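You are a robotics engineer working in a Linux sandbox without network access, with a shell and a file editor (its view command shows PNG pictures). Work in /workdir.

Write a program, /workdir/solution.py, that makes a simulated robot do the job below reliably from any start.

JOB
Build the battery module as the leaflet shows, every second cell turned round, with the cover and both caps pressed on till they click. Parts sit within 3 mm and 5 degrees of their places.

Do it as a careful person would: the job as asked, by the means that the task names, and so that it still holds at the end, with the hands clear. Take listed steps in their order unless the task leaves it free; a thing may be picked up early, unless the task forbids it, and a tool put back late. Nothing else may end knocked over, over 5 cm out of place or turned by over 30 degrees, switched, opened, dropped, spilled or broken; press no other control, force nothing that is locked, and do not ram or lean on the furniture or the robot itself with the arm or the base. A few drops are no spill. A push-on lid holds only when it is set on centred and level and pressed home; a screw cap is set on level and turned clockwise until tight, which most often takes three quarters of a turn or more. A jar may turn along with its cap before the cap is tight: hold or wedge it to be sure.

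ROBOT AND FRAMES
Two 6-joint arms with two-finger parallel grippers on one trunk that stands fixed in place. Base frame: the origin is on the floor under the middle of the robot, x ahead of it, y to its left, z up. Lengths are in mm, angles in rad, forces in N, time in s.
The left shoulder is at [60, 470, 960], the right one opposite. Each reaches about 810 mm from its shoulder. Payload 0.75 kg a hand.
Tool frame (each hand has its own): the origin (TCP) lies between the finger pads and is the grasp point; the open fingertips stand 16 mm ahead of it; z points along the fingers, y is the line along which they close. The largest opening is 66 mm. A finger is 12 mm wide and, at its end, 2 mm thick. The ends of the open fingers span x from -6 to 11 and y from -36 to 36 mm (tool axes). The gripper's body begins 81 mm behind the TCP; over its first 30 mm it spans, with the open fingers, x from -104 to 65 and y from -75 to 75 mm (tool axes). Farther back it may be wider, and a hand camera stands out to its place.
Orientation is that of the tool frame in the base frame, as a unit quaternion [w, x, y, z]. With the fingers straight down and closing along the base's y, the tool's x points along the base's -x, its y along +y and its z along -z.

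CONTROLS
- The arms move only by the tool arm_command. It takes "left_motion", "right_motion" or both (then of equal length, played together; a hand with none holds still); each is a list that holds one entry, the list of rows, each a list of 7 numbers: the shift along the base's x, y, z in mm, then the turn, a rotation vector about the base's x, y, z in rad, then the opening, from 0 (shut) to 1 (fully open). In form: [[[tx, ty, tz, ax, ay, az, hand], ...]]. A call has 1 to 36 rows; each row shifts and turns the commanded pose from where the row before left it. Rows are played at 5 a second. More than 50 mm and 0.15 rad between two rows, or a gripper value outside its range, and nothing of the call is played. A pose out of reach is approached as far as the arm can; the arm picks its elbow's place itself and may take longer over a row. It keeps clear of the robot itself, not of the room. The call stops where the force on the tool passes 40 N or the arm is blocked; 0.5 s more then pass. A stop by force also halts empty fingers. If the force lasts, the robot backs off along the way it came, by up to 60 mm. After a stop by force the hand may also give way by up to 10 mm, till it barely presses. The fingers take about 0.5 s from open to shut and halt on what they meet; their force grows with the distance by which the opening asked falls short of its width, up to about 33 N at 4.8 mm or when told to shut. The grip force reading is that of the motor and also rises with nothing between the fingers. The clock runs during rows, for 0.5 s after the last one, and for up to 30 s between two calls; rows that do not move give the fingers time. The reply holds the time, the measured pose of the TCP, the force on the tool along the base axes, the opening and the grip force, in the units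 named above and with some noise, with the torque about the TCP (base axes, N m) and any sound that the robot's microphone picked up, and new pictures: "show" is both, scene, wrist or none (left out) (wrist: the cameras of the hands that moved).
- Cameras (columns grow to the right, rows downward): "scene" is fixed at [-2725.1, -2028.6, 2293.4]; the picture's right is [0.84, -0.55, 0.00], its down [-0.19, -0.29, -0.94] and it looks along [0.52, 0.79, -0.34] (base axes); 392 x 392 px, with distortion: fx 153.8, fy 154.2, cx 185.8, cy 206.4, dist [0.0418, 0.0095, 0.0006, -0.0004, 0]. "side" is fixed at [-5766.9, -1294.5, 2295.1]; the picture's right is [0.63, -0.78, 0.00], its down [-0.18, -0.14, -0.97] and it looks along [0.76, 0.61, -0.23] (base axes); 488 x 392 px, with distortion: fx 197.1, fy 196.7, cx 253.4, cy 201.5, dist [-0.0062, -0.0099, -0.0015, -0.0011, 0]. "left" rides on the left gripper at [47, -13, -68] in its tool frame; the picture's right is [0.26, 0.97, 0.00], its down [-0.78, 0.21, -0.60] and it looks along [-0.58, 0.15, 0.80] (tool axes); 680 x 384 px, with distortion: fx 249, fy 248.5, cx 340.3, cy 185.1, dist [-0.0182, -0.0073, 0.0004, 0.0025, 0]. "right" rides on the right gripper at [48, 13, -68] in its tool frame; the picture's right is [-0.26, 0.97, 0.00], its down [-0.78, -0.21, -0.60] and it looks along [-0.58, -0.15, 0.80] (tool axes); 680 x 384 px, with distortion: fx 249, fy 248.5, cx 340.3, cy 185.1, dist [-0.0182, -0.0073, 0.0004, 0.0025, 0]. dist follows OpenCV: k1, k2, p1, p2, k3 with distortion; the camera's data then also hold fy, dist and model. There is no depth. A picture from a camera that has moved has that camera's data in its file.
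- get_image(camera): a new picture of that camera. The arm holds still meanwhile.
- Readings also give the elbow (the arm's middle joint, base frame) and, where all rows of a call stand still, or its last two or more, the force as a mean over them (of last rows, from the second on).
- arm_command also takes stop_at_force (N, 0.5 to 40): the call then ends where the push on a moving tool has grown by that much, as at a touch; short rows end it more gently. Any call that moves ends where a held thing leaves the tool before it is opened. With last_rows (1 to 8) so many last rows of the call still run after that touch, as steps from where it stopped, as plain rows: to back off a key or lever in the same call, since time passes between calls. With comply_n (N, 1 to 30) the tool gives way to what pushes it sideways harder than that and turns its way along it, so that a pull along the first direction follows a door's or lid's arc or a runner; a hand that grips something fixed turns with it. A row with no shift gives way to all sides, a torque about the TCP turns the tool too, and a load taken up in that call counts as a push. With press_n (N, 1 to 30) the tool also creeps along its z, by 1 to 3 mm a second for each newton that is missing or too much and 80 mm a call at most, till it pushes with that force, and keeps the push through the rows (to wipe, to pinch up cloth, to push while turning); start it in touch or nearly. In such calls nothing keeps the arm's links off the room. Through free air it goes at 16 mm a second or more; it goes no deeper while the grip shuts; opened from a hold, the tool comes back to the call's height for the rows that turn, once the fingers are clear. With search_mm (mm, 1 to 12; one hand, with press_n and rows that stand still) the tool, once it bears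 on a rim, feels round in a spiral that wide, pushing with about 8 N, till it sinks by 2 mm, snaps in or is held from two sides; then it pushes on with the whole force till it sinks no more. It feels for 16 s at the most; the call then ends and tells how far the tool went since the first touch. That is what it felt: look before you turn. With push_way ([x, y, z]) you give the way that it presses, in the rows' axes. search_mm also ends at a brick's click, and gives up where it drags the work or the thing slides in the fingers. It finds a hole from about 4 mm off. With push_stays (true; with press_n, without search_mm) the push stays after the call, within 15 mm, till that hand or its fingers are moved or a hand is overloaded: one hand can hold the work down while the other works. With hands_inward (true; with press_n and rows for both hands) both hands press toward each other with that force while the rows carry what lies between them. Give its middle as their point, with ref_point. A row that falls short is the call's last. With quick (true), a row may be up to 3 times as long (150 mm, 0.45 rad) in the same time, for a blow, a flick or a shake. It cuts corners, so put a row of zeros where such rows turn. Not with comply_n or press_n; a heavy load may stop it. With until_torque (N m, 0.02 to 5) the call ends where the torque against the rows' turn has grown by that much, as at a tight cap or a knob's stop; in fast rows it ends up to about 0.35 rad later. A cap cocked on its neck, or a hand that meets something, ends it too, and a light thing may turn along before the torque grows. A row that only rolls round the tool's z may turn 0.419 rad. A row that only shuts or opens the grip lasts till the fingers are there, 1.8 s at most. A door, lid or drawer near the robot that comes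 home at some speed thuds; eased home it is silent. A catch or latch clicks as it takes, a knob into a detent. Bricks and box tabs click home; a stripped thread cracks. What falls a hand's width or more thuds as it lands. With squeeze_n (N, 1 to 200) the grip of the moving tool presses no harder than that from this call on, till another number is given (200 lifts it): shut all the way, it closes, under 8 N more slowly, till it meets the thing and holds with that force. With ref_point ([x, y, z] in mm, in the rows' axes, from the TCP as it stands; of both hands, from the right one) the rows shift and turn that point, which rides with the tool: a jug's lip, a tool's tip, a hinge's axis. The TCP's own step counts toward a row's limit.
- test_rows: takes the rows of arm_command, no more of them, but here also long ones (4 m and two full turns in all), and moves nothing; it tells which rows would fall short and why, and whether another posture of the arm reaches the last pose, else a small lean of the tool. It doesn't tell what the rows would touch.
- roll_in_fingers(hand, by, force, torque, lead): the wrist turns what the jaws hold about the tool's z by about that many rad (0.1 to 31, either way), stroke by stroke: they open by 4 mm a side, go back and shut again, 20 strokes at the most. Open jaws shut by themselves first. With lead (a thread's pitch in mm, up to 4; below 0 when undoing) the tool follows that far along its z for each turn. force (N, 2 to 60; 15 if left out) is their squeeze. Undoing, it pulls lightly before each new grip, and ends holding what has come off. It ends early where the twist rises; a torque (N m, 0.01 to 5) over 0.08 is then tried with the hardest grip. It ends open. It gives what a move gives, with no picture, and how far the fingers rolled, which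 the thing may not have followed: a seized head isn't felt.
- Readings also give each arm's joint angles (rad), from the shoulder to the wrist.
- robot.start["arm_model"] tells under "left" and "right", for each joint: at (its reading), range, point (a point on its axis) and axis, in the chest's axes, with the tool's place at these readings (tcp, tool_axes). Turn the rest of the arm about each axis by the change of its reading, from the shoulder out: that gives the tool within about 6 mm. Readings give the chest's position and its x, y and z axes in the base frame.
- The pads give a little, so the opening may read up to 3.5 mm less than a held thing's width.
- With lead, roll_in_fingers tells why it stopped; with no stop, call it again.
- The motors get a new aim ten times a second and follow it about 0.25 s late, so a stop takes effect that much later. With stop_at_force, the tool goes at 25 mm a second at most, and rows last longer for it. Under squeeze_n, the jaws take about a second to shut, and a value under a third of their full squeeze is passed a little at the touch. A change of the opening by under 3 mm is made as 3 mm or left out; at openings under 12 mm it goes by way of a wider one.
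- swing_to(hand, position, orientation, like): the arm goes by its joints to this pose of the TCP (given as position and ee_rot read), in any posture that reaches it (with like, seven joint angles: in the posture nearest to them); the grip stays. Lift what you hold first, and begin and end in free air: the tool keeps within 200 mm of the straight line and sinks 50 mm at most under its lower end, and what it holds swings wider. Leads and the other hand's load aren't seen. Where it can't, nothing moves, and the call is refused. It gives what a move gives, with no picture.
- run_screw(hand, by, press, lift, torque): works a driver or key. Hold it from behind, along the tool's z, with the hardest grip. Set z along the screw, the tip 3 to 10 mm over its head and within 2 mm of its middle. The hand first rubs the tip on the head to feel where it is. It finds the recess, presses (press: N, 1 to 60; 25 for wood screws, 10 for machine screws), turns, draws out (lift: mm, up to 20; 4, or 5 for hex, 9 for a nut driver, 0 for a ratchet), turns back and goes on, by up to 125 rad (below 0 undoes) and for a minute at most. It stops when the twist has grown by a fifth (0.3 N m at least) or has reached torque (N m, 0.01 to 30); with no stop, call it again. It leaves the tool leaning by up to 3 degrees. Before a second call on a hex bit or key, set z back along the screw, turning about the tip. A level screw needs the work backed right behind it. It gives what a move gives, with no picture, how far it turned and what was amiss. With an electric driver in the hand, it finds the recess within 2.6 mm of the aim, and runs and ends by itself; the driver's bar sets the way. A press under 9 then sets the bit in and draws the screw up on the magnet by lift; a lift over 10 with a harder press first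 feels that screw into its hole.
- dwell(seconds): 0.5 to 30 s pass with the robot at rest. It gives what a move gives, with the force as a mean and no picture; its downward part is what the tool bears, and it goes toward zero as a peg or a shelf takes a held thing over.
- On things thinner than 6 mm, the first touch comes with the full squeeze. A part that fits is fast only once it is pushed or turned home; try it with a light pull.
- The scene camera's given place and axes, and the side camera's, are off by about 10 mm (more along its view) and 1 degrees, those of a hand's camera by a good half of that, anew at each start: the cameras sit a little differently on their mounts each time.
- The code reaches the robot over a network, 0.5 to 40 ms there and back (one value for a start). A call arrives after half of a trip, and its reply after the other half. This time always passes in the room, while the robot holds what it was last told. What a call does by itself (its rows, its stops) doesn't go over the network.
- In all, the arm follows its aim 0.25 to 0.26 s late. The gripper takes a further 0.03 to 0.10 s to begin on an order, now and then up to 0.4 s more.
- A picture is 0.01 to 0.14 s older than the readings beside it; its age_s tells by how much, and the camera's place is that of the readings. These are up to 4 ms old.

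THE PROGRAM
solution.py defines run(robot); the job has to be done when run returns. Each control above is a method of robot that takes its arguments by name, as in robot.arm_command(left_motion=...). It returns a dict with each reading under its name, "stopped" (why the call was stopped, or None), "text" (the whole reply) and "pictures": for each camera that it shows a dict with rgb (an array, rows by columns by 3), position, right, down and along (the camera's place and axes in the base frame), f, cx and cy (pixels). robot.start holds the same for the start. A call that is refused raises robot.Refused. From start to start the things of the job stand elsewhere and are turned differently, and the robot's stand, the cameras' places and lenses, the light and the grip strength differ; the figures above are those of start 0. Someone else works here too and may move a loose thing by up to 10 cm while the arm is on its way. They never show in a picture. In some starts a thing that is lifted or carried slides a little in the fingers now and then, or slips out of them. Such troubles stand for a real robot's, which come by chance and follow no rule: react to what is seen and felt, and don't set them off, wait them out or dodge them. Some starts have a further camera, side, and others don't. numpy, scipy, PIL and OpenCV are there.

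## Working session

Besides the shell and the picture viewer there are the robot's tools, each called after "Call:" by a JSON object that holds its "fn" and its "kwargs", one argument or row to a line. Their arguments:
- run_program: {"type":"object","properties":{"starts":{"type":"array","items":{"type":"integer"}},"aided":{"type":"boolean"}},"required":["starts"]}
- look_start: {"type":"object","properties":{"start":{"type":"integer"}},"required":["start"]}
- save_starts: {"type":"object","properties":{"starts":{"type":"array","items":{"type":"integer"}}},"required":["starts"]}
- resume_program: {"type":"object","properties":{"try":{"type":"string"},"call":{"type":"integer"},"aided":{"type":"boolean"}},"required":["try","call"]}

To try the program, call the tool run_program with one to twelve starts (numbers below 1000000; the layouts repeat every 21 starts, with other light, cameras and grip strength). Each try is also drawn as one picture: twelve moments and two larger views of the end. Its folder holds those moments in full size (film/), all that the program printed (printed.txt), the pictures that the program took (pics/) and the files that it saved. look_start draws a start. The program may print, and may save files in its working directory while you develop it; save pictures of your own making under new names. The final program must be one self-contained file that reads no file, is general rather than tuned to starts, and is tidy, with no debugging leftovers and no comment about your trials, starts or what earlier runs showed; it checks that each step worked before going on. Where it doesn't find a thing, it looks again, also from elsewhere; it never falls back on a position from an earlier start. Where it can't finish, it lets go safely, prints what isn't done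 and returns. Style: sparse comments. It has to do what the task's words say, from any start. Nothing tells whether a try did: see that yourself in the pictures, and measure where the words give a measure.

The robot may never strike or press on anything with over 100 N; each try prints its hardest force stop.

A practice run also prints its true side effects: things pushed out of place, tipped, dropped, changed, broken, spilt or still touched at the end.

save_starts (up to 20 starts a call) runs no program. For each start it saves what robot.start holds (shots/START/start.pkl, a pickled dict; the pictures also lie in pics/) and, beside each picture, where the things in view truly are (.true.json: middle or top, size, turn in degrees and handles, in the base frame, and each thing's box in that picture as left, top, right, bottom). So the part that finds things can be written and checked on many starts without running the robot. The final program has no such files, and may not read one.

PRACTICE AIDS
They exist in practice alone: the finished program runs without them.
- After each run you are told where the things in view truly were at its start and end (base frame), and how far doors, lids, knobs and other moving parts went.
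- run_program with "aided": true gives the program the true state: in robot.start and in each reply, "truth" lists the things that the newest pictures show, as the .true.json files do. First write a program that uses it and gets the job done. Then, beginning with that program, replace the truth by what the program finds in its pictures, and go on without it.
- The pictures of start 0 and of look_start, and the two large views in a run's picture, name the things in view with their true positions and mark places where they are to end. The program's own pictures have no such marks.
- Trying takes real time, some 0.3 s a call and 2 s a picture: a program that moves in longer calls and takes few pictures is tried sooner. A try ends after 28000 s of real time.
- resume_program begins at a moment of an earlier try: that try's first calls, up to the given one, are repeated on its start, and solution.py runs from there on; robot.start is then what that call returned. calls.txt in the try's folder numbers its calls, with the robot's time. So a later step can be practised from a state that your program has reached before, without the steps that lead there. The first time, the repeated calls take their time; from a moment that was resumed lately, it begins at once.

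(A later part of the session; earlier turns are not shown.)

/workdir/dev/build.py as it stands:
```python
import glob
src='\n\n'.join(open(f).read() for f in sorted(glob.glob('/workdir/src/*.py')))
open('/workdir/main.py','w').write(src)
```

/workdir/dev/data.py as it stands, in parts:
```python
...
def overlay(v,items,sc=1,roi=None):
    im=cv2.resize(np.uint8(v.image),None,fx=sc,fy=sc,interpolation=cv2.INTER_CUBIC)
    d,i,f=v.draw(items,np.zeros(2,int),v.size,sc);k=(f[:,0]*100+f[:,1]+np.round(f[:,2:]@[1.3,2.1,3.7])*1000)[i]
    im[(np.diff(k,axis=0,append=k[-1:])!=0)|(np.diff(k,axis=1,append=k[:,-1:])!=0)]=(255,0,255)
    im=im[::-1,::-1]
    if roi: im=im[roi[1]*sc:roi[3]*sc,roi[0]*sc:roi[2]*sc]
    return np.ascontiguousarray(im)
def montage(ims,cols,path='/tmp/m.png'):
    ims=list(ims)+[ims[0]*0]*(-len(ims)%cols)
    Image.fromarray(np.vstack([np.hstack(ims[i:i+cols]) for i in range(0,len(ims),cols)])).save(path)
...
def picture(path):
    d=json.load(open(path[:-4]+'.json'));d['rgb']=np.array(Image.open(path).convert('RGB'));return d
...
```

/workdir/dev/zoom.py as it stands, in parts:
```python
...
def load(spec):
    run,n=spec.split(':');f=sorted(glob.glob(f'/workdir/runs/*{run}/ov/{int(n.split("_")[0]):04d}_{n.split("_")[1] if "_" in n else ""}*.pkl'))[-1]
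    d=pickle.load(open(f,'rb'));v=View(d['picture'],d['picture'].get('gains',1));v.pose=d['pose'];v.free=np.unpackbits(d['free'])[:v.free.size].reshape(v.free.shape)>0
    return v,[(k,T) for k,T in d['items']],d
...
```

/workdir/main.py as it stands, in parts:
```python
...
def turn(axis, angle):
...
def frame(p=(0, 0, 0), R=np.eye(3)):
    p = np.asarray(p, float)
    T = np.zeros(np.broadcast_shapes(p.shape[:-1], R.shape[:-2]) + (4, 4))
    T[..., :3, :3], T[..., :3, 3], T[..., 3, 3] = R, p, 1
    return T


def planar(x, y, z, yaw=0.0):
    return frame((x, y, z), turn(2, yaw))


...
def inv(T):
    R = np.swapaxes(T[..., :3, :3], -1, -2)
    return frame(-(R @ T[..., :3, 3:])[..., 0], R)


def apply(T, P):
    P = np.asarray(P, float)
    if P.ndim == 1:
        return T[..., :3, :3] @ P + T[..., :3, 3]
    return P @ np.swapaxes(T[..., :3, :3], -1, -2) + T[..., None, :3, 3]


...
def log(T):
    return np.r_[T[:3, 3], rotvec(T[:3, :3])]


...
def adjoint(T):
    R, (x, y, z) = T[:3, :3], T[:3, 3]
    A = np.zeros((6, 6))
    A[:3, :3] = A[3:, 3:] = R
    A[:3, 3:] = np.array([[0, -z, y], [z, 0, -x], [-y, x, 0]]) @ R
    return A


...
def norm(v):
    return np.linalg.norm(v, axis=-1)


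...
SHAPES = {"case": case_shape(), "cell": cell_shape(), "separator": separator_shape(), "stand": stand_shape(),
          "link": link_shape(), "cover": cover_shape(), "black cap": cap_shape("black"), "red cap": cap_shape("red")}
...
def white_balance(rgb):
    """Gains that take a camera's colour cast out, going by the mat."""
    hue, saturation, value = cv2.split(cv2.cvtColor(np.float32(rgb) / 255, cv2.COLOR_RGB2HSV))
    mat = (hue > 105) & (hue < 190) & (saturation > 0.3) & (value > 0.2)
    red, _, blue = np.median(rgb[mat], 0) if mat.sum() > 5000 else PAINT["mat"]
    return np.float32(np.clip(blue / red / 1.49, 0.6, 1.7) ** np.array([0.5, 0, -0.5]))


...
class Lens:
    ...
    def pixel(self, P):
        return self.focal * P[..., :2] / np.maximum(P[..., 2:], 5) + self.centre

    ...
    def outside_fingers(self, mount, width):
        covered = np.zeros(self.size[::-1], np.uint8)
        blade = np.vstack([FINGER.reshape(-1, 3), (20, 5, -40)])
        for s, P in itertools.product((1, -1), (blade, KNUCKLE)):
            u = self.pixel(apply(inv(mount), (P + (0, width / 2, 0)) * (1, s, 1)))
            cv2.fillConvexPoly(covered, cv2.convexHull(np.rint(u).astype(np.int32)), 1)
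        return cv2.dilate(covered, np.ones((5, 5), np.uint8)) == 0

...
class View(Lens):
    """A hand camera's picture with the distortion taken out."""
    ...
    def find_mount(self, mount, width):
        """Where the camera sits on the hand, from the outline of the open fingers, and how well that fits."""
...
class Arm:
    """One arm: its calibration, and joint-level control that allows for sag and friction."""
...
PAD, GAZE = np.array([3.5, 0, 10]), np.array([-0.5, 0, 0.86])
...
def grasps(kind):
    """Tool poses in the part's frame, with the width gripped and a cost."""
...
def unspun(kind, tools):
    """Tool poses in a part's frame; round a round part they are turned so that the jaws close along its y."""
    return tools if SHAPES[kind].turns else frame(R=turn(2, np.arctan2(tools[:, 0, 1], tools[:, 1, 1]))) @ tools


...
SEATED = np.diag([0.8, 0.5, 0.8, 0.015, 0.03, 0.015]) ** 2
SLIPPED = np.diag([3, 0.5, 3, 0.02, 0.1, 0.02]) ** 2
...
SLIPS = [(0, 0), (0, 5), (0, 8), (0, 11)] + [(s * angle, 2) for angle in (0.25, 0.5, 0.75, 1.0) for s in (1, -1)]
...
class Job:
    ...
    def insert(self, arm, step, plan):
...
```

```bash
cd /workdir; cat src/c_vision.py
```

```text
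# ---------------------------------------------------------------- pictures

GREEN, BLUE, RED, ORANGE, YELLOW, DARK, GREY, WHITE = range(8)
HUES = [("mat", {GREEN: 1}), ("blue", {BLUE: 1}), ("red", {RED: 1}), ("yellow", {YELLOW: 1}), ("wood orange copper", {ORANGE: 1}),
        ("black ring hole", {DARK: 1, GREY: 0.4}), ("white", {WHITE: 1, GREY: 0.5}), ("cover handle", {GREY: 1, DARK: 0.9}),
        ("vent steel case floor", {GREY: 1, WHITE: 0.7, DARK: 0.6}), ("pit", dict.fromkeys(range(8), 0.8))]
GLARE_HUES = [("wood orange copper", {YELLOW: 0.9}), ("yellow", {WHITE: 0.7}), ("vent steel case floor cover handle", {WHITE: 1})]


@lru_cache(None)
def suits_table(glare):
    """How well each hue suits each paint, in a normal or an overexposed picture."""
    table = np.zeros((len(PAINTS), 8))
    for paints, hues in HUES + GLARE_HUES * glare:
        table[np.ix_([PAINTS.index(paint) for paint in paints.split()], list(hues))] = list(hues.values())
    return table


def white_balance(rgb):
    """Gains that take a camera's colour cast out, going by the mat."""
    hue, saturation, value = cv2.split(cv2.cvtColor(np.float32(rgb) / 255, cv2.COLOR_RGB2HSV))
    mat = (hue > 105) & (hue < 190) & (saturation > 0.3) & (value > 0.2)
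    red, _, blue = np.median(rgb[mat], 0) if mat.sum() > 5000 else PAINT["mat"]
    return np.float32(np.clip(blue / red / 1.49, 0.6, 1.7) ** np.array([0.5, 0, -0.5]))


def classify(image, free):
    """How bright the mat is, and each pixel's hue."""
    hue, saturation, value = cv2.split(cv2.cvtColor(image / 255, cv2.COLOR_RGB2HSV))
    tinted = saturation * value > 0.055
    mat = tinted & (hue > 120) & (hue < 178) & (saturation > 0.28)
    level = np.median(value[mat & free]) if (mat & free).sum() > 1500 else 0.53
    if level > 0.9:
        mat = tinted & (hue > 120) & (hue < 186) & (saturation > 0.13)
    strong = tinted & (saturation > np.where(value > 0.85, 0.28, 0.4))
    return level, np.uint8(np.select(
        [mat & (value > 0.42 * level), strong & (hue > 190) & (hue < 240), strong & ((hue < 13) | (hue > 335)), strong & (hue < 39),
         strong & (hue < 72), value < 0.58 * level, value < min(1.35 * level, 0.88)], range(7), WHITE))


def sample(image, u):
    u = u.astype(np.float32)
    return cv2.remap(image, u[..., 0], u[..., 1], cv2.INTER_LINEAR, borderMode=cv2.BORDER_REPLICATE)


def detail(image, mask, blur):
    """What is left of an image when its local mean within the mask is taken off."""
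    total, count = (cv2.GaussianBlur(np.float32(a), (0, 0), blur) for a in (image * mask, mask))
    return image - total / np.maximum(count, 1e-3)


class Lens:
    def __init__(self, fx, fy, cx, cy, width, height):
        self.focal, self.centre, self.size = np.array([fx, fy]), np.array([cx, cy]), np.array([width, height])

    def pixel(self, P):
        return self.focal * P[..., :2] / np.maximum(P[..., 2:], 5) + self.centre

    def ray(self, u):
        return np.concatenate([(u - self.centre) / self.focal, np.ones(u.shape[:-1] + (1,))], -1)

    def shift(self, P, n):
        """Pixels that the points P move along n for a small shift and turn in the camera frame."""
        a = n * self.focal / P[:, 2:]
        a = np.c_[a, -(a * P[:, :2]).sum(1) / P[:, 2]]
        return np.c_[a, np.cross(P, a)]

    def window(self, shape, T, pad):
        P = apply(T, shape.vertices)
        u = self.pixel(P)
        low = np.clip(np.floor(u.min(0)) - pad, 0, self.size).astype(int)
        high = np.clip(np.ceil(u.max(0)) + pad, 0, self.size).astype(int)
        return (low, high) if (high - low).min() > 12 and P[:, 2].max() > 20 else None

    def outside_fingers(self, mount, width):
        covered = np.zeros(self.size[::-1], np.uint8)
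        blade = np.vstack([FINGER.reshape(-1, 3), (20, 5, -40)])
        for s, P in itertools.product((1, -1), (blade, KNUCKLE)):
            u = self.pixel(apply(inv(mount), (P + (0, width / 2, 0)) * (1, s, 1)))
            cv2.fillConvexPoly(covered, cv2.convexHull(np.rint(u).astype(np.int32)), 1)
        return cv2.dilate(covered, np.ones((5, 5), np.uint8)) == 0

    def draw(self, items, low, high, fine=2):
        """Draws (shape, pose in the camera frame) pairs: inverse depth, a face per pixel, and the faces."""
        us, vs = (np.float32(a - 0.5 + (np.arange((b - a) * fine) + 0.5) / fine) for a, b in zip(low, high))
        depth, index = np.zeros((len(vs), len(us)), np.float32), np.zeros((len(vs), len(us)), np.int16)
        faces = [(-1, 0, 0.0, 0.0, 0.0)]
        for owner, (shape, T) in enumerate(items):
            V, N = apply(T, shape.vertices), shape.normals @ T[:3, :3].T
            U = self.pixel(V)
            if (U.max(0) < low).any() or (U.min(0) > high).any():
                continue
            offset = (N * V[shape.cuts[:-1]]).sum(1)
            for i in np.flatnonzero(offset < -1e-3):
                P, u = V[shape.cuts[i]:shape.cuts[i + 1]], U[shape.cuts[i]:shape.cuts[i + 1]]
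                if P[:, 2].min() < 8:
                    u = self.pixel(cut_near(P, 8))
                    if len(u) < 3:
                        continue
                (a0, b0), (a1, b1) = u.min(0), u.max(0)
                (a0, a1), (b0, b1) = us.searchsorted((a0, a1)), vs.searchsorted((b0, b1))
                if a0 >= a1 or b0 >= b1:
                    continue
                X, Y, e = us[a0:a1], vs[b0:b1, None], np.concatenate([u[1:], u[:1]]) - u
                cross = u[:, 0] + (Y - u[:, 1]) * (e[:, 0] / np.where(e[:, 1] == 0, 1, e[:, 1]))
                left = np.where(e[:, 1] > 1e-9, cross, -np.inf).max(1, keepdims=True)
                right = np.where(e[:, 1] < -1e-9, cross, np.inf).min(1, keepdims=True)
                n = N[i] / offset[i]
                z = (np.float32((X - self.centre[0]) * n[0] / self.focal[0])
                     + np.float32((Y - self.centre[1]) * n[1] / self.focal[1] + n[2]))
                front = (X >= left) & (X < right) & (z > depth[b0:b1, a0:a1])
                np.copyto(depth[b0:b1, a0:a1], z, where=front)
                index[b0:b1, a0:a1][front] = len(faces)
                faces.append((owner, shape.paints[i], *N[i]))
        return depth, index, np.array(faces)


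def cut_near(P, near):
    kept = []
    for a, b in zip(P, np.roll(P, -1, 0)):
        if a[2] >= near:
            kept.append(a)
        if (a[2] >= near) != (b[2] >= near):
            kept.append(a + (b - a) * (near - a[2]) / (b[2] - a[2]))
    return np.reshape(kept, (-1, 3))


class View(Lens):
    """A hand camera's picture with the distortion taken out."""

    def __init__(self, picture, gains=1):
        super().__init__(picture["f"], picture["fy"], picture["cx"], picture["cy"], *picture["rgb"].shape[1::-1])
        K = np.array([[self.focal[0], 0, self.centre[0]], [0, self.focal[1], self.centre[1]], [0, 0, 1]])
        x, y = cv2.initUndistortRectifyMap(K, np.array(picture["dist"], float), None, K, self.size.tolist(), cv2.CV_32FC1)
        self.image = cv2.remap(np.float32(picture["rgb"]), x, y, cv2.INTER_CUBIC, borderMode=cv2.BORDER_REPLICATE)
        self.image = np.clip(self.image * gains, 0, 255)
        self.free = (x > 1) & (x < self.size[0] - 2) & (y > 1) & (y < self.size[1] - 2)
        U, _, V = np.linalg.svd(np.array([picture["right"], picture["down"], picture["along"]]).T)
        self.read = frame(picture["position"], U @ V)
        self.smooth = {blur: cv2.GaussianBlur(self.image, (0, 0), blur) for blur in (0.6, 1.1)}
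        level, self.hues = classify(self.smooth[0.6], self.free)
        self.glare, self.pose, self.measured = bool(level > 0.76), None, {}
        self.suits = suits_table(self.glare)
        self.paint = np.minimum(np.array(list(PAINT.values())) * (level / 0.57 if self.glare else 1), 280)

    def agreement(self, items):
        """Shares of the first item: in plain view, coloured as drawn, and showing the bare mat."""
        shape, T = items[0]
        window = self.window(shape, T, 0)
        if window is None:
            return 0.0, 0.0, 0.0
        low, high = window
        _, index, faces = self.draw(items, low, high, 1)
        area = np.s_[low[1]:high[1], low[0]:high[0]]
        own = (faces[index, 0] == 0) & self.free[area]
        if own.sum() < 40:
            return 0.0, 0.0, 0.0
        whole = cv2.contourArea(cv2.convexHull(np.float32(self.pixel(apply(T, shape.vertices)))))
        hues, core = self.hues[area][own], cv2.erode(np.uint8(own), np.ones((5, 5), np.uint8))[own]
        bare = core @ (1.0 * (hues == GREEN)) / (core.sum() + 30.0)
        return own.sum() / min(whole, max(own.sum(), 15000)), self.suits[faces[index[own], 1].astype(int), hues].mean(), bare

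    def favour(self, items):
        """By how many pixels the first item suits the picture better as it is than turned round."""
        (shape, T), suits = items[0], []
        low, high = self.window(shape, T, 6)
        area = np.s_[low[1]:high[1], low[0]:high[0]]
        for pose in (T, T @ HALF_TURN):
            _, index, faces = self.draw([(shape, pose)] + items[1:], low, high, 1)
            suits.append(self.suits[faces[index, 1].astype(int), self.hues[area]] * (faces[index, 0] == 0))
        return (suits[0] - suits[1])[self.free[area]].sum()

    def unlikeness(self, items, low, high):
        """How badly the first item's outline, shading and hollows explain this window of the picture."""
        (shape, T), area = items[0], np.s_[low[1]:high[1], low[0]:high[0]]
        depth, index, faces = self.draw(items, low, high)
        own, normals, z = faces[index, 0] == 0, faces[index, 2:], 1 / np.maximum(depth, 1e-3)
        hollow = np.clip(detail(z, own, 5 * self.focal[0] / T[2, 3]), 0, 2)
        layers = np.dstack([own, normals, np.maximum(normals @ self.pose[2, :3], 0), hollow]) * own[..., None]
        layers = cv2.GaussianBlur(cv2.resize(np.float32(layers), (high - low).tolist(), interpolation=cv2.INTER_AREA), (0, 0), 0.8)
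        free = self.free[area] & (cv2.dilate(np.uint8(faces[index[::2, ::2], 0] > 0), np.ones((3, 3))) == 0)
        coloured, core = self.suits[shape.paints[0], self.hues[area]] > 0.3, free & (layers[..., 0] > 0.99)
        if core.sum() < 30:
            return 3.0
        shown = detail(np.log(self.smooth[0.6][area][..., 0] + 5), core, 2.5)[core]
        drawn = np.transpose([detail(layer, core, 2.5)[core] for layer in cv2.split(layers)[1:]])
        left = shown - drawn @ np.linalg.lstsq(drawn, shown, rcond=1e-3)[0]
        wrong = (np.abs(layers[..., 0] - coloured) > 0.75)[free].sum()
        return left.var() / (shown.var() + 1e-9) + wrong / (coloured[free].sum() + 1)

    def misfit(self, T, others):
        """How many pixels speak against a separator at this pose."""
        _, index, faces = self.draw([(SHAPES["separator"], T)] + others, (0, 0), self.size, 1)
        shown, drawn = np.uint8(self.hues == YELLOW), np.uint8(self.suits[faces[index, 1].astype(int), YELLOW] > 0)
        own, near = (faces[index, 0] == 0) & self.free, np.ones((7, 7), np.uint8)
        suited = np.uint8(self.suits[PAINTS.index("yellow"), self.hues] > 0)
        return (own > cv2.dilate(suited, near)).sum() + (shown > cv2.dilate(drawn, near)).sum()

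    def stray(self, T, others):
        """The area, in square mm, of the yellow that shows over a seated separator and should not."""
        region = np.zeros(self.free.shape, np.uint8)
        cv2.fillConvexPoly(region, cv2.convexHull(np.int32(self.pixel(apply(T, corners(-65, 65, -2, 2, 70, 125))))), 1)
        _, index, faces = self.draw([(SHAPES["separator"], T)] + others, (0, 0), self.size, 1)
        drawn = cv2.dilate(np.uint8(self.suits[faces[index, 1].astype(int), YELLOW] > 0), np.ones((5, 5), np.uint8))
        return ((self.hues == YELLOW) & self.free & (region > drawn)).sum() * (norm(apply(T, 85 * UP)) / self.focal[0]) ** 2

    def edges(self, items, reach):
        """Points on the drawn edges of the first item, and shifts along their normals that suit the picture."""
        window = self.window(*items[0], 12)
        if window is None:
            return None
        low, high = window
        depth, index, faces = self.draw(items, low, high)
        area, paints = np.s_[low[1]:high[1], low[0]:high[0]], faces[:, 1].astype(int)
        shade = 0.72 + 0.28 * np.clip(faces[:, 2:] @ self.pose[2, :3], -0.5, 1)
        face = index[::2, ::2]
        pure = cv2.morphologyEx(face, cv2.MORPH_GRADIENT, np.ones((3, 3))) == 0
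        pure &= self.free[area] & (self.suits[paints[face], self.hues[area]] > 0.45)
        colours = 3 * np.c_[self.paint[paints] * shade[:, None], np.ones(len(faces))]
        np.add.at(colours, face[pure], np.c_[self.image[area][pure], np.ones(pure.sum())])
        colours = np.float32(colours / colours[:, 3:] - (0, 0, 0, 1))
        colours[0] = 0, 0, 0, 1
        drawn = cv2.resize(colours.take(index, 0), (high - low).tolist(), interpolation=cv2.INTER_AREA)
        beside = cv2.erode(np.float32((drawn[..., 3] > 0.99) & self.free[area]), np.ones((min(reach, 12) + 3,) * 2))[..., None]
        ground = cv2.blur(np.dstack([self.image[area] * beside, beside]), (25, 25)) + 0.01 * np.float32([*PAINT["mat"], 1])
        drawn = drawn[..., :3] + drawn[..., 3:] * ground[..., :3] / ground[..., 3:]
        blur, step = (0.6, 0.5) if reach < 8 else (1.1, 1.0)
        drawn = cv2.GaussianBlur(drawn, (0, 0), blur + 0.4)
        gx, gy = (cv2.Sobel(drawn, cv2.CV_32F, *d, scale=1 / 8) for d in ((1, 0), (0, 1)))
        xx, yy, xy = (cv2.blur((a * b).sum(2), (3, 3)) for a, b in ((gx, gx), (gy, gy), (gx, gy)))
        g = np.sqrt((gx * gx + gy * gy).sum(2)) * (np.hypot(xx - yy, 2 * xy) > 0.8 * (xx + yy))
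        g *= cv2.erode(np.uint8(self.free[area]), np.ones((7, 7), np.uint8))
        g[:4] = g[-4:] = g[:, :4] = g[:, -4:] = 0
        y, x = np.nonzero(g > 5)
        angle = np.arctan2(2 * xy[y, x], xx[y, x] - yy[y, x]) / 2
        n = np.c_[np.cos(angle), np.sin(angle)]
        dx, dy = np.rint(n).astype(int).T
        keep = (g[y, x] >= g[y + dy, x + dx]) & (g[y, x] > g[y - dy, x - dx])
        keep &= np.where(np.abs(n[:, 0]) > np.abs(n[:, 1]), y, x) % (2 if (high - low).prod() < 1e4 else 3) == 0
        u = np.c_[x, y].astype(float)
        a, b = (tuple(np.rint(2 * u + 0.5 + s * 2.2 * n).astype(int).T[::-1]) for s in (1, -1))
        keep &= faces[np.where(depth[a] > depth[b], index[a], index[b]), 0] == 0
        if keep.sum() < 6:
            return None
        z = np.maximum(depth[a], depth[b])
        z = np.where(np.abs(depth[a] - depth[b]) < 0.02 * z, (depth[a] + depth[b]) / 2, z)
        u, n, z = u[keep], n[keep], z[keep]

        def slopes(image, at, count):
            along = at[:, None] + (np.arange(-count, count + 2) - 0.5)[:, None] * step * n[:, None]
            return np.diff(sum(sample(image, along + k * n[:, None, ::-1] * (1, -1)) for k in (-1, 0, 1)) / 3, axis=1)

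        span = int(reach / step)
        A = slopes(drawn, u, 5)
        B = np.lib.stride_tricks.sliding_window_view(slopes(self.smooth[blur], u + low, 5 + span), 11, axis=1)
        aa, bb = (A * A).sum((1, 2))[:, None], np.einsum("nsck,nsck->ns", B, B)
        c = np.einsum("nkc,nsck->ns", A, B) / np.sqrt(aa * (bb + 0.06 * aa + 8 * step))
        before, mid, after = c[:, :-2], c[:, 1:-1], c[:, 2:]
        quality = np.where((mid > before) & (mid >= after) & (mid > 0.45), mid, 0)
        fraction = np.clip(0.5 * (before - after) / np.minimum(before - 2 * mid + after, -1e-6), -0.5, 0.5)
        top = np.argsort(-quality, axis=1)[:, :4]
        shifts = np.take_along_axis((np.arange(1 - span, span) + fraction) * step, top, 1)
        weight = np.clip(np.sqrt(aa[:, 0] / step) / 25, 0.2, 1)
        return self.shift(self.ray(u + low) / z[:, None], n), shifts, np.take_along_axis(quality, top, 1), weight

    def fit(self, shape, expected, spread, others, reaches, start=None):
        """Fits a pose (camera frame) to the edges; spread is the covariance of the expected one, in its own frame."""
        prior, T = np.linalg.inv(spread), expected if start is None else start
        for reach in reaches:
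            found = self.edges([(shape, T)] + others, reach)
            if found is None:
                return None
            J, shifts, quality, weight = found
            J, pull, x = J @ adjoint(T), prior @ log(inv(T) @ expected), np.zeros(6)
            for sigma in np.geomspace(0.7 * reach, max(0.6, reach / 8), 8):
                p = quality ** 2 * np.exp(-((shifts - (J @ x)[:, None]) / sigma) ** 2 / 2)
                total = p.sum(1)
                w = weight * total / (total + 0.15) * quality.max(1) / max(sigma, 1) ** 2
                H, g = J.T @ (J * w[:, None]), J.T @ (w * (p * shifts).sum(1) / np.maximum(total, 1e-12))
                x = np.linalg.solve(H + prior, g + pull)
            T = T @ exp(x)
        tolerance = np.maximum(0.33 * norm(J[:, :3]), 1.2)[:, None]
        hits = ((np.abs(shifts - (J @ x)[:, None]) < tolerance) & (quality > 0.6)).any(1)
        return Fit(T, H, g - H @ x, np.average(hits, weights=weight), hits.sum())

    def find_mount(self, mount, width):
        """Where the camera sits on the hand, from the outline of the open fingers, and how well that fits."""
        P, D = [], []
        for s in (1, -1):
            for (a, b), t in zip(FINGER, (np.linspace(0.04, 0.7, 16), np.linspace(0.25, 0.75, 5), np.linspace(0.3, 0.95, 16))):
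                P.append((a + (b - a) * t[:, None] + (0, width / 2, 0)) * (1, s, 1))
                D.append(np.tile((b - a) * (s, 1, s) * 1e-3, (len(t), 1)))
        P, D, bright = np.vstack(P), np.vstack(D), self.smooth[0.6].max(2)

        def outline(x):
            T = inv(mount @ exp(x))
            u = self.pixel(apply(T, P))
            t = self.pixel(apply(T, P + D)) - u
            return apply(T, P), u, t[:, ::-1] * (1, -1) / norm(t)[:, None]

        C, u, n = outline(np.zeros(6))
        grid = np.mgrid[-13:14, -13:14, -22:23:2].reshape(3, -1).T
        score = []
        for part in np.array_split(grid, 16):
            U = self.pixel(C - part[:, None])
            score.append(np.clip(np.log((sample(bright, U + 3 * n) + 10) / (sample(bright, U - 3 * n) + 10)), -0.1, 0.6).mean(1))
        x = np.r_[grid[np.concatenate(score).argmax()], 0.0, 0.0, 0.0]
        prior = np.diag(np.array([4, 4, 6, 0.009, 0.009, 0.009]) ** -2.0)
        for reach in (8, 5, 3, 3, 3):
            C, u, n = outline(x)
            s = np.arange(-reach, reach + 0.1, 0.5)
            d = np.diff(sample(bright, u[:, None] + s[:, None] * n[:, None]), axis=1)
            k = d[:, 1:-1].argmax(1) + 1
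            before, mid, after = (d[np.arange(len(k)), k + i] for i in (-1, 0, 1))
            r = s[k] + 0.25 + 0.5 * np.clip(0.5 * (before - after) / np.minimum(before - 2 * mid + after, -1e-6), -0.5, 0.5)
            J, dx = -self.shift(C, n), np.zeros(6)
            seen = (mid > 4) & (u[:, 0] > 3) & (u < self.size - 4).all(1)
            for sigma in (reach / 2, reach / 4, 0.5):
                w = 4 * seen / (1 + ((r - J @ dx) / sigma) ** 2)
                dx = np.linalg.solve(J.T @ (J * w[:, None]) + prior, J.T @ (w * r) - prior @ x)
            x += dx
        return mount @ exp(x), ((np.abs(r - J @ dx) < 0.8) & seen).mean()


Fit = namedtuple("Fit", "pose information gradient match hits")
```

```bash
cd /workdir; cat > /tmp/t_3006.py <<'E'
import sys;sys.path.insert(0,'/workdir/dev')
from data import *
import main
P='/workdir/runs/052_start3006/pics/'
p0=picture(P+'000_left.json'[:-5]+'.png');gains=white_balance(p0['rgb'])
st=pickle.load(open('/workdir/shots/3/start.pkl','rb'))
a=Arm(type('R',(),dict(start=st))(),'left');told=a.told_mount
v0=View(p0,gains);mount,mm=v0.find_mount(told,65.9);print('mount',mm,log(inv(told)@mount))
G=grasps('black cap');S=SHAPES['black cap']
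def view(n):
    v=View(picture(P+f'{n}_left.png'),gains);v.free&=v.outside_fingers(mount,22.3);tool=v.read@inv(told);v.pose=tool@mount;return v,tool
v,tool=view(504);print('tilt',np.degrees(np.arccos(-tool[2,2])))
k=np.argmin(norm(G.pose[:,2,:3]-tool[2,:3]));held=inv(G.pose[k]);held=inv(unspun('black cap',inv(held[None]))[0])
ims=[]
for n,firm in ((504,1),(506,0.25)):
    v,tool=view(n);A=adjoint(inv(frame(-PAD)@held))
    others=[]
    if n==506:
        f=v.fit(SHAPES['cover'],inv(v.pose)@planar(555,-100,748+92.2,0),np.diag([15,15,15,.08,.08,.08])**2,[],(24,12,6,3,3));print('cover',f.match);others=[(SHAPES['cover'],f.pose)]
    fit=lambda pose,spread,reaches=(24,12,6,3,3):v.fit(S,inv(mount)@pose,A@spread@A.T,others,reaches)
    best=fit(held,SEATED*firm**2,(10,5,3) if firm>.5 else (3,));print(n,'base',best.match,best.hits,log(inv(held)@mount@best.pose))
    u=v.pixel(apply(best.pose,S.middle));c=(v.size-u).astype(int);roi=(c[0]-70,c[1]-60,c[0]+70,c[1]+60)
    ims.append(np.ascontiguousarray(cv2.resize(np.uint8(np.clip(v.image*1.8,0,255)),None,fx=3,fy=3)[::-1,::-1][roi[1]*3:roi[3]*3,roi[0]*3:roi[2]*3]));ims.append(overlay(v,[(S,best.pose)],3,roi));top=best
    for angle,slide in SLIPS:
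        pose=frame(PAD-slide*tool[2,:3],turn(1,angle))@frame(-PAD)@held;o=fit(pose,SLIPPED)
        if o: print('  ',angle,slide,'%.2f'%o.match,o.hits,log(inv(held)@mount@o.pose));top=max(top,o,key=lambda f:f.match)
    ims.append(overlay(v,[(S,top.pose)],3,roi))
    if n==504: held=mount@best.pose
montage(ims,3)
E
python3 dev/build.py >/dev/null; python3 /tmp/t_3006.py
```

```text
mount 0.972972972972973 [ -2.71   0.66 -13.75  -0.     0.01  -0.01]
tilt 51.57435473938105
504 base 0.7369919106060014 59 [ 0.97  0.14 -0.18  0.   -0.01 -0.  ]
   0 0 0.80 69 [ 1.82  0.31 -0.7  -0.    0.01 -0.  ]
   0 5 0.80 70 [ 1.8   0.3  -0.69 -0.    0.01 -0.  ]
   0 8 0.86 65 [ 5.36  0.83 -3.28 -0.01  0.16 -0.  ]
   0 11 0.94 61 [ 2.94  0.41 -0.72 -0.   -0.03 -0.  ]
   0.25 2 0.74 60 [ 1.8   0.3  -0.61  0.    0.   -0.  ]
   -0.25 2 0.74 58 [ 1.73  0.24 -0.4   0.   -0.02 -0.  ]
   0.5 2 0.80 65 [ 1.69  0.28 -0.65  0.    0.01 -0.  ]
   -0.5 2 0.46 35 [ 7.8   0.72  0.38  0.01 -0.49  0.  ]
   0.75 2 0.76 65 [-4.35 -0.24  1.46 -0.05  0.67  0.02]
   -0.75 2 0.49 33 [12.97  0.38  2.67  0.   -0.86 -0.  ]
   1.0 2 0.60 47 [-5.3   0.1   2.63 -0.02  0.85  0.  ]
   -1.0 2 0.54 37 [12.28  0.32  4.63  0.   -1.04  0.  ]
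cover 0.8030599744982987
506 base 0.4170901545781304 41 [ 0.02  0.03  0.01  0.   -0.   -0.  ]
   0 0 0.55 52 [ 0.69  0.32 -0.48  0.01  0.02 -0.  ]
   0 5 0.56 51 [-2.45 -0.93 -2.69 -0.02  0.02  0.  ]
   0 8 0.56 55 [-1.86 -0.86 -2.83 -0.02  0.01 -0.  ]
   0 11 0.57 48 [-1.77 -0.89 -2.84 -0.02  0.01  0.  ]
   0.25 2 0.59 48 [ 1.22  0.57 -1.01  0.01  0.06 -0.  ]
   -0.25 2 0.57 51 [-1.44 -0.85 -2.89 -0.02  0.   -0.  ]
   0.5 2 0.47 38 [-5.09 -1.15 -1.97 -0.02  0.26  0.01]
   -0.5 2 0.52 37 [ 7.01  1.18 -5.08  0.02 -0.28  0.  ]
   0.75 2 0.44 56 [-4.77 -0.68 -2.75 -0.02  0.41  0.01]
   -0.75 2 0.59 61 [14.25  0.7  -1.78  0.02 -0.92 -0.  ]
   1.0 2 0.35 47 [-8.   -0.65 -1.71 -0.01  0.82  0.  ]
   -1.0 2 0.64 67 [15.01  0.73 -1.51  0.02 -0.95 -0.01]
```

View /tmp/m.png

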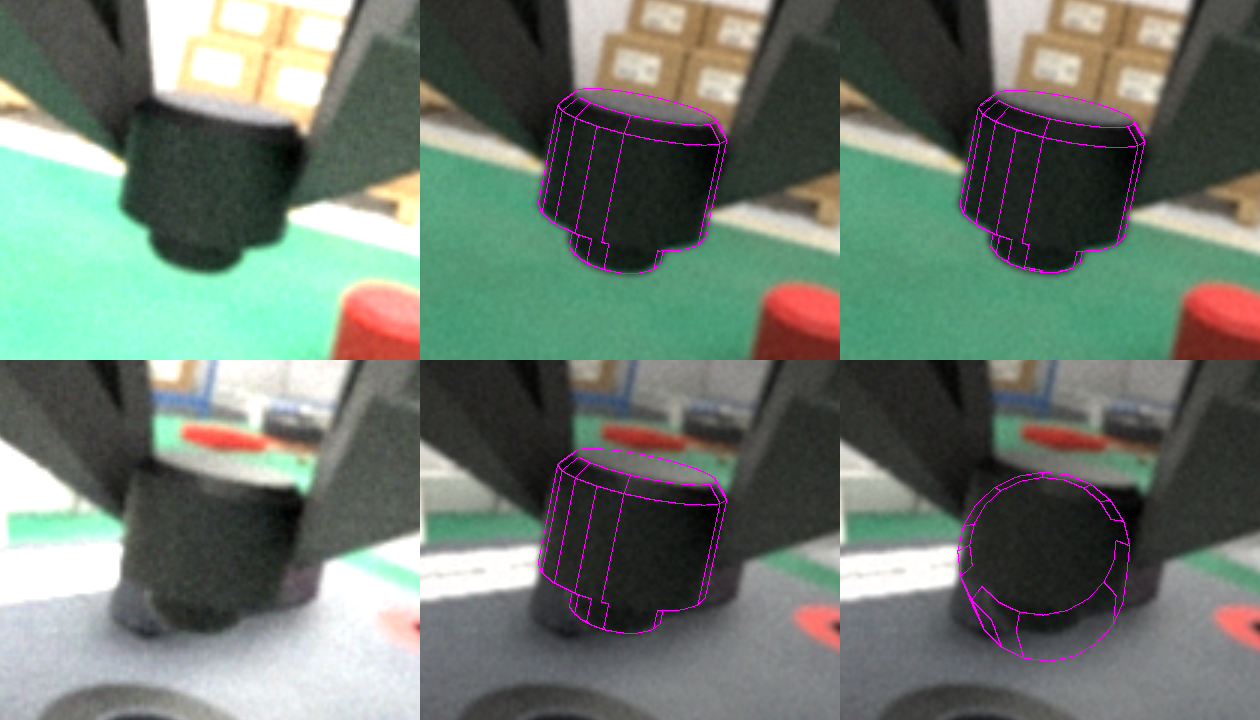

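```bash
cd /workdir/dev; ls -d ../runs/04[1-9]_* ../runs/05[01]_* | sed 's/_.*//' | sort | uniq -c | tr '\n' ' '; timeout 550 python3 t_slip.py 041 043 044 045 046 047 048 049 050 051 2>&1 | cut -c1-150
```

```text
      8 ../runs/041       8 ../runs/042       2 ../runs/043       8 ../runs/044       8 ../runs/045       8 ../runs/050       8 ../runs/051 start126 53 cell later 0.53 old 0.52/193 new 0.67/286 d 0.8 dz -0.2->-0.1 tilt 1->1 true 1
start127 36 cell first 0.24 old 0.30/108 new 0.82/296 d 8.6 dz 8.9->0.3 tilt 1->1 true 1
start127 419 cover first 0.04 old 0.06/23 new 0.75/311 d 13.3 dz 11.3->-0.7 tilt 0->2 true 1
start127 508 black cap first 0.67 old 0.41/34 new 0.96/100 d 2.6 dz -1.3->-3.8 tilt 1->34 true 44
start127 540 black cap later 0.56 old 0.65/68 new 0.71/72 d 2.9 dz 0.4->-0.6 tilt 0->0 true 0
start127 557 black cap later 0.65 old 0.65/58 new 0.93/65 d 2.2 dz -0.7->-2.0 tilt 0->5 true 1
start128 91 cell later 0.73 old 0.76/410 new 0.92/473 d 2.9 dz 3.3->0.4 tilt 0->1 true 1
start128 405 red cap later 0.51 old 0.50/77 new 0.71/125 d 0.5 dz -0.2->-0.6 tilt 90->81 true 92
start129 46 cell later 0.32 old 0.30/176 new 0.86/500 d 6.8 dz 6.8->0.1 tilt 0->1 true 1
start129 81 cell later 0.36 old 0.37/190 new 0.97/467 d 6.5 dz 8.0->1.5 tilt 0->1 true 0
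start129 186 cell first 0.60 old 0.46/313 new 0.81/554 d 3.4 dz -0.8->0.7 tilt 0->0 true 0
start129 493 black cap first 0.53 old 0.44/46 new 0.76/76 d 5.7 dz -0.5->5.0 tilt 0->8 true 44
start129 526 black cap later 0.15 old 0.15/9 new 0.94/83 d 7.7 dz 5.9->-0.1 tilt 1->37 true 39
start129 541 black cap later 0.01 old 0.01/2 new 0.99/93 d 6.9 dz -2.0->-0.2 tilt 22->38 true 38
start130 62 cell first 0.35 old 0.34/163 new 0.91/462 d 4.8 dz -3.2->-0.2 tilt 0->1 true 1
start131 109 cell later 0.59 old 0.56/270 new 0.63/298 d 0.5 dz 0.4->0.6 tilt 0->1 true 1
start131 140 cell first 0.22 old 0.18/104 new 0.96/541 d 8.0 dz 8.5->0.5 tilt 0->1 true 1
start131 321 cover later 0.12 old 0.12/76 new 0.85/586 d 7.1 dz 7.5->0.4 tilt 0->1 true 1
start131 395 red cap first 0.36 old 0.34/39 new 0.48/74 d 4.8 dz -1.6->-5.2 tilt 0->4 true 91
start132 397 link later 0.69 old 0.69/32 new 0.97/38 d 1.0 dz 2.6->2.0 tilt 0->4 true 3
start132 471 link first 0.35 old 0.35/46 new 0.94/128 d 11.5 dz 9.9->-0.2 tilt 0->9 true 10
start132 513 cover later 0.15 old 0.14/77 new 0.84/446 d 7.3 dz 8.0->0.7 tilt 1->1 true 0
start132 711 black cap later 0.42 old 0.47/45 new 0.61/41 d 1.8 dz -0.9->0.6 tilt 0->18 true 177
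start132 724 black cap later 0.33 old 0.32/30 new 0.64/65 d 6.5 dz 0.7->-5.3 tilt 4->8 true 164
start132 733 black cap later 0.39 old 0.42/50 new 0.64/75 d 2.9 dz -6.1->-7.9 tilt 8->20 true 166
start132 743 black cap later 0.24 old 0.26/29 new 0.63/66 d 9.0 dz -6.6->2.2 tilt 16->23 true 160
start132 764 black cap later 0.42 old 0.54/70 new 0.79/63 d 4.6 dz 1.6->-2.2 tilt 13->15 true 154
start132 784 black cap later 0.40 old 0.46/33 new 0.89/75 d 1.6 dz -5.4->-3.8 tilt 4->2 true 179
start132 808 black cap later 0.46 old 0.46/50 new 0.60/60 d 8.8 dz -1.0->-8.5 tilt 1->13 true 178
start133 496 black cap later 0.54 old 0.55/54 new 0.60/55 d 1.3 dz 0.4->-0.2 tilt 0->1 true 0
start133 912 red cap later 0.58 old 0.57/46 new 0.78/68 d 4.3 dz 0.1->3.0 tilt 1->34 true 80
start133 922 red cap later 0.38 old 0.40/54 new 0.73/108 d 1.0 dz 5.6->5.8 tilt 1->36 true 46
start133 932 red cap later 0.37 old 0.36/51 new 0.96/138 d 5.0 dz 7.4->2.6 tilt 1->10 true 11
tart1003 108 cell later 0.42 old 0.48/202 new 0.61/282 d 0.5 dz 0.3->0.1 tilt 0->1 true 2
tart1003 227 cell later 0.58 old 0.58/197 new 0.64/220 d 1.0 dz 0.6->0.2 tilt 3->2 true 4
tart1003 245 cell later 0.61 old 0.64/230 new 0.75/249 d 1.1 dz 0.7->0.2 tilt 3->2 true 3
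tart1003 254 cell later 0.44 old 0.47/163 new 0.71/261 d 0.4 dz 0.3->-0.1 tilt 2->2 true 2
tart1003 260 cell later 0.47 old 0.51/183 new 0.64/239 d 1.1 dz 0.2->-0.3 tilt 2->2 true 3
tart1003 265 cell later 0.44 old 0.46/177 new 0.60/232 d 0.9 dz 0.0->-0.1 tilt 2->2 true 3
tart1003 274 cell later 0.33 old 0.26/90 new 0.59/260 d 2.8 dz 0.4->-0.1 tilt 2->4 true 3
tart1003 283 cell later 0.42 old 0.40/157 new 0.74/312 d 1.8 dz -0.0->0.3 tilt 2->3 true 2
tart1003 298 cell later 0.25 old 0.28/122 new 0.75/317 d 2.0 dz 1.3->0.3 tilt 2->4 true 3
tart1003 304 cell later 0.47 old 0.48/196 new 0.74/280 d 1.0 dz 0.8->0.3 tilt 4->3 true 3
tart1003 416 link later 0.51 old 0.51/62 new 0.75/76 d 0.4 dz -0.1->-0.3 tilt 0->2 true 0
tart1005 148 cell later 0.40 old 0.46/276 new 0.67/402 d 0.4 dz 0.2->0.3 tilt 2->1 true 1
tart1005 586 cover later 0.64 old 0.64/325 new 0.73/381 d 0.4 dz -0.2->0.0 tilt 0->1 true 1
tart1005 605 cover later 0.64 old 0.63/326 new 0.74/393 d 0.3 dz 0.7->0.8 tilt 1->1 true 1
tart2017 84 cell later 0.38 old 0.39/226 new 0.93/468 d 4.2 dz 4.9->0.7 tilt 0->0 true 1
tart2017 369 cover later 0.07 old 0.07/47 new 0.78/377 d 4.7 dz 4.8->0.2 tilt 0->0 true 0
tart2019 424 black cap first 0.67 old 0.92/104 new 0.90/93 d 1.9 dz -0.1->-0.3 tilt 0->1 true 0
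tart2019 442 black cap later 0.71 old 0.72/81 new 0.79/93 d 1.6 dz -0.4->-1.0 tilt 0->0 true 0
tart2019 455 black cap later 0.58 old 0.58/61 new 0.66/75 d 0.4 dz 0.1->-0.3 tilt 1->2 true 0
tart2020 142 cell later 0.41 old 0.41/173 new 0.73/318 d 2.8 dz 3.7->1.0 tilt 0->0 true 0
tart2020 358 cover later 0.19 old 0.19/130 new 0.82/528 d 4.9 dz 5.0->0.1 tilt 0->0 true 0
tart2020 394 black cap later 0.27 old 0.26/28 new 0.94/86 d 2.8 dz 3.7->0.9 tilt 1->1 true 1
tart2021 79 cell later 0.38 old 0.39/156 new 0.95/358 d 5.8 dz 6.6->0.8 tilt 0->0 true 0
tart2021 136 cell later 0.33 old 0.35/148 new 0.58/230 d 6.1 dz 5.9->-0.1 tilt 0->0 true 1
tart2021 247 separator later 0.64 old 0.65/99 new 0.95/144 d 2.3 dz 8.8->6.5 tilt 0->2 true 1
tart2021 448 red cap later 0.14 old 0.18/16 new 0.93/77 d 2.2 dz 3.2->1.6 tilt 0->0 true 0
tart2026 181 cell first 0.47 old 0.46/221 new 0.59/299 d 0.6 dz 0.1->0.6 tilt 0->0 true 0
tart2026 431 black cap later 0.63 old 0.61/61 new 0.83/58 d 6.5 dz 0.1->-3.1 tilt 0->8 true 0
tart2034 138 cell first 0.30 old 0.36/137 new 0.68/275 d 8.5 dz 7.0->0.4 tilt 0->1 true 2
tart2034 157 cell later 0.52 old 0.57/298 new 0.69/416 d 2.1 dz -0.2->0.3 tilt 0->1 true 1
tart2034 274 link later 0.53 old 0.56/29 new 0.95/43 d 2.8 dz 3.5->0.8 tilt 0->1 true 2
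tart2106 31 cell later 0.13 old 0.16/102 new 0.92/608 d 9.5 dz 10.1->0.6 tilt 0->1 true 1
tart2106 302 separator first 0.75 old 0.73/90 new 0.83/79 d 11.0 dz 0.3->-10.6 tilt 0->1 true 1
tart2106 305 separator later 0.53 old 0.76/72 new 0.97/139 d 12.8 dz -10.7->-1.8 tilt 1->2 true 2
tart2106 331 separator later 0.12 old 0.15/21 new 0.87/126 d 6.5 dz -3.7->-1.0 tilt 7->4 true 4
tart2106 476 link first 0.43 old 0.31/32 new 0.85/95 d 4.6 dz -1.7->-0.1 tilt 0->1 true 2
tart2106 631 red cap later 0.48 old 0.46/69 new 0.74/107 d 0.8 dz 0.4->-0.1 tilt 90->82 true 91
tart2106 646 red cap later 0.19 old 0.17/18 new 0.87/78 d 1.8 dz 1.7->-0.1 tilt 0->1 true 1
tart2108 92 cell later 0.73 old 0.83/516 new 0.90/496 d 1.0 dz 1.4->1.0 tilt 0->0 true 1
tart2108 421 cover later 0.57 old 0.57/310 new 0.83/444 d 0.4 dz 0.0->0.0 tilt 1->1 true 1
tart2108 424 cover later 0.65 old 0.65/352 new 0.80/436 d 0.3 dz 0.0->0.0 tilt 1->1 true 1
tart2108 441 cover later 0.63 old 0.65/342 new 0.73/408 d 0.2 dz 1.0->1.0 tilt 1->0 true 0
tart2108 455 cover later 0.67 old 0.64/348 new 0.81/444 d 0.3 dz 0.7->0.6 tilt 1->0 true 0
tart2109 434 link first 0.10 old 0.10/18 new 0.87/173 d 1.2 dz -0.4->0.8 tilt 0->0 true 0
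tart2111 76 cell later 0.39 old 0.39/196 new 0.94/446 d 4.2 dz 4.5->0.3 tilt 0->0 true 0
tart2111 276 separator later 0.55 old 0.50/117 new 0.93/223 d 1.1 dz 1.2->0.1 tilt 90->88 true 88
tart2112 57 cell later 0.51 old 0.53/290 new 0.91/488 d 3.4 dz 4.2->0.8 tilt 0->0 true 0
tart2112 88 cell first 0.31 old 0.31/156 new 0.92/410 d 7.0 dz 6.7->-0.2 tilt 0->1 true 1
tart2112 118 cell later 0.33 old 0.30/168 new 0.83/433 d 8.3 dz 7.2->-0.4 tilt 1->7 true 7
tart2112 409 cover later 0.25 old 0.26/156 new 0.84/496 d 4.3 dz 4.4->0.1 tilt 0->0 true 0
tart2114 225 separator later 0.67 old 0.65/80 new 0.72/88 d 0.6 dz -0.7->-0.7 tilt 1->2 true 1
tart2114 508 red cap later 0.43 old 0.38/67 new 0.67/114 d 1.1 dz 0.9->0.9 tilt 90->82 true 93
tart2032 212 cell later 0.40 old 0.32/138 new 0.46/186 d 2.7 dz 0.8->1.8 tilt 2->2 true 1
tart2032 222 cell later 0.26 old 0.25/89 new 0.39/156 d 0.9 dz 1.1->0.2 tilt 3->3 true 3
tart2032 230 cell later 0.35 old 0.33/127 new 0.43/170 d 1.4 dz 0.9->0.8 tilt 4->4 true 3
tart2032 240 cell later 0.43 old 0.34/149 new 0.42/206 d 0.7 dz 1.0->0.7 tilt 4->3 true 3
tart2032 329 link later 0.53 old 0.53/79 new 0.85/150 d 0.8 dz -0.3->-0.8 tilt 0->8 true 0
tart2032 377 link later 0.20 old 0.19/42 new 0.80/175 d 2.5 dz 3.1->0.6 tilt 0->0 true 0
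tart2035 110 cell later 0.39 old 0.39/219 new 0.94/501 d 5.7 dz 6.7->1.0 tilt 0->1 true 1
tart2035 174 cell later 0.45 old 0.45/277 new 0.94/556 d 4.9 dz 5.0->0.1 tilt 0->1 true 1
tart2036 172 cell first 0.71 old 0.38/151 new 0.79/344 d 7.1 dz 0.3->0.4 tilt 0->1 true 0
tart2036 174 cell later 0.35 old 0.30/113 new 0.88/329 d 8.1 dz 7.9->-0.1 tilt 0->2 true 2
tart2036 402 cover later 0.17 old 0.17/91 new 0.87/463 d 5.5 dz 5.6->0.1 tilt 0->0 true 0
tart2107 354 black cap later 0.46 old 0.48/36 new 0.51/44 d 1.4 dz -0.1->-0.5 tilt 0->0 true 1
tart2107 358 black cap later 0.68 old 0.68/67 new 0.93/86 d 1.8 dz 0.0->-1.0 tilt 0->4 true 1
tart5014 225 cell later 0.53 old 0.47/223 new 0.58/272 d 1.4 dz -0.8->-0.8 tilt 2->2 true 2
tart5014 261 cell later 0.33 old 0.31/130 new 0.46/221 d 0.2 dz 0.4->0.2 tilt 2->3 true 2
tart5014 271 cell later 0.43 old 0.41/199 new 0.53/269 d 1.0 dz 0.3->0.1 tilt 3->3 true 3
tart5014 282 cell later 0.41 old 0.35/169 new 0.53/286 d 0.9 dz 0.5->0.5 tilt 2->1 true 2
tart5014 292 cell later 0.37 old 0.45/234 new 0.49/255 d 2.0 dz 0.8->0.7 tilt 2->3 true 2
tart5014 442 separator later 0.80 old 0.75/91 new 0.95/124 d 1.2 dz -0.0->0.3 tilt 1->1 true 1
tart5014 553 separator first 0.56 old 0.76/80 new 0.90/92 d 0.9 dz 0.2->0.3 tilt 0->1 true 0
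tart5014 555 separator later 0.30 old 0.75/69 new 0.50/36 d 8.5 dz -0.3->-8.8 tilt 0->2 true 1
tart5028 314 link first 0.51 old 0.25/28 new 0.81/150 d 1.2 dz -1.0->0.2 tilt 0->1 true 1
tart6012 299 link first 0.51 old 0.27/41 new 0.85/152 d 0.8 dz -0.1->0.7 tilt 0->1 true 0
tart6013 202 cell later 0.39 old 0.38/194 new 0.93/452 d 4.3 dz 4.1->-0.2 tilt 0->1 true 0
tart6013 222 separator later 0.57 old 0.57/60 new 0.91/110 d 5.8 dz 7.7->1.9 tilt 0->1 true 1
tart6013 265 separator later 0.51 old 0.55/69 new 0.94/113 d 5.4 dz 5.1->-0.3 tilt 0->1 true 0
tart6015 31 cell later 0.36 old 0.37/183 new 0.94/440 d 5.6 dz 5.6->-0.0 tilt 0->0 true 0
tart6015 56 cell later 0.46 old 0.47/239 new 0.98/512 d 3.2 dz 2.8->-0.4 tilt 0->0 true 1
tart6015 332 link first 0.13 old 0.10/21 new 0.92/181 d 0.7 dz -0.5->0.1 tilt 0->1 true 0
tart6017 176 cell later 0.79 old 0.81/397 new 0.95/447 d 2.6 dz 2.6->0.0 tilt 0->1 true 0
tart6017 426 black cap later 0.52 old 0.55/53 new 0.86/73 d 2.4 dz 0.0->-1.1 tilt 1->3 true 1
```

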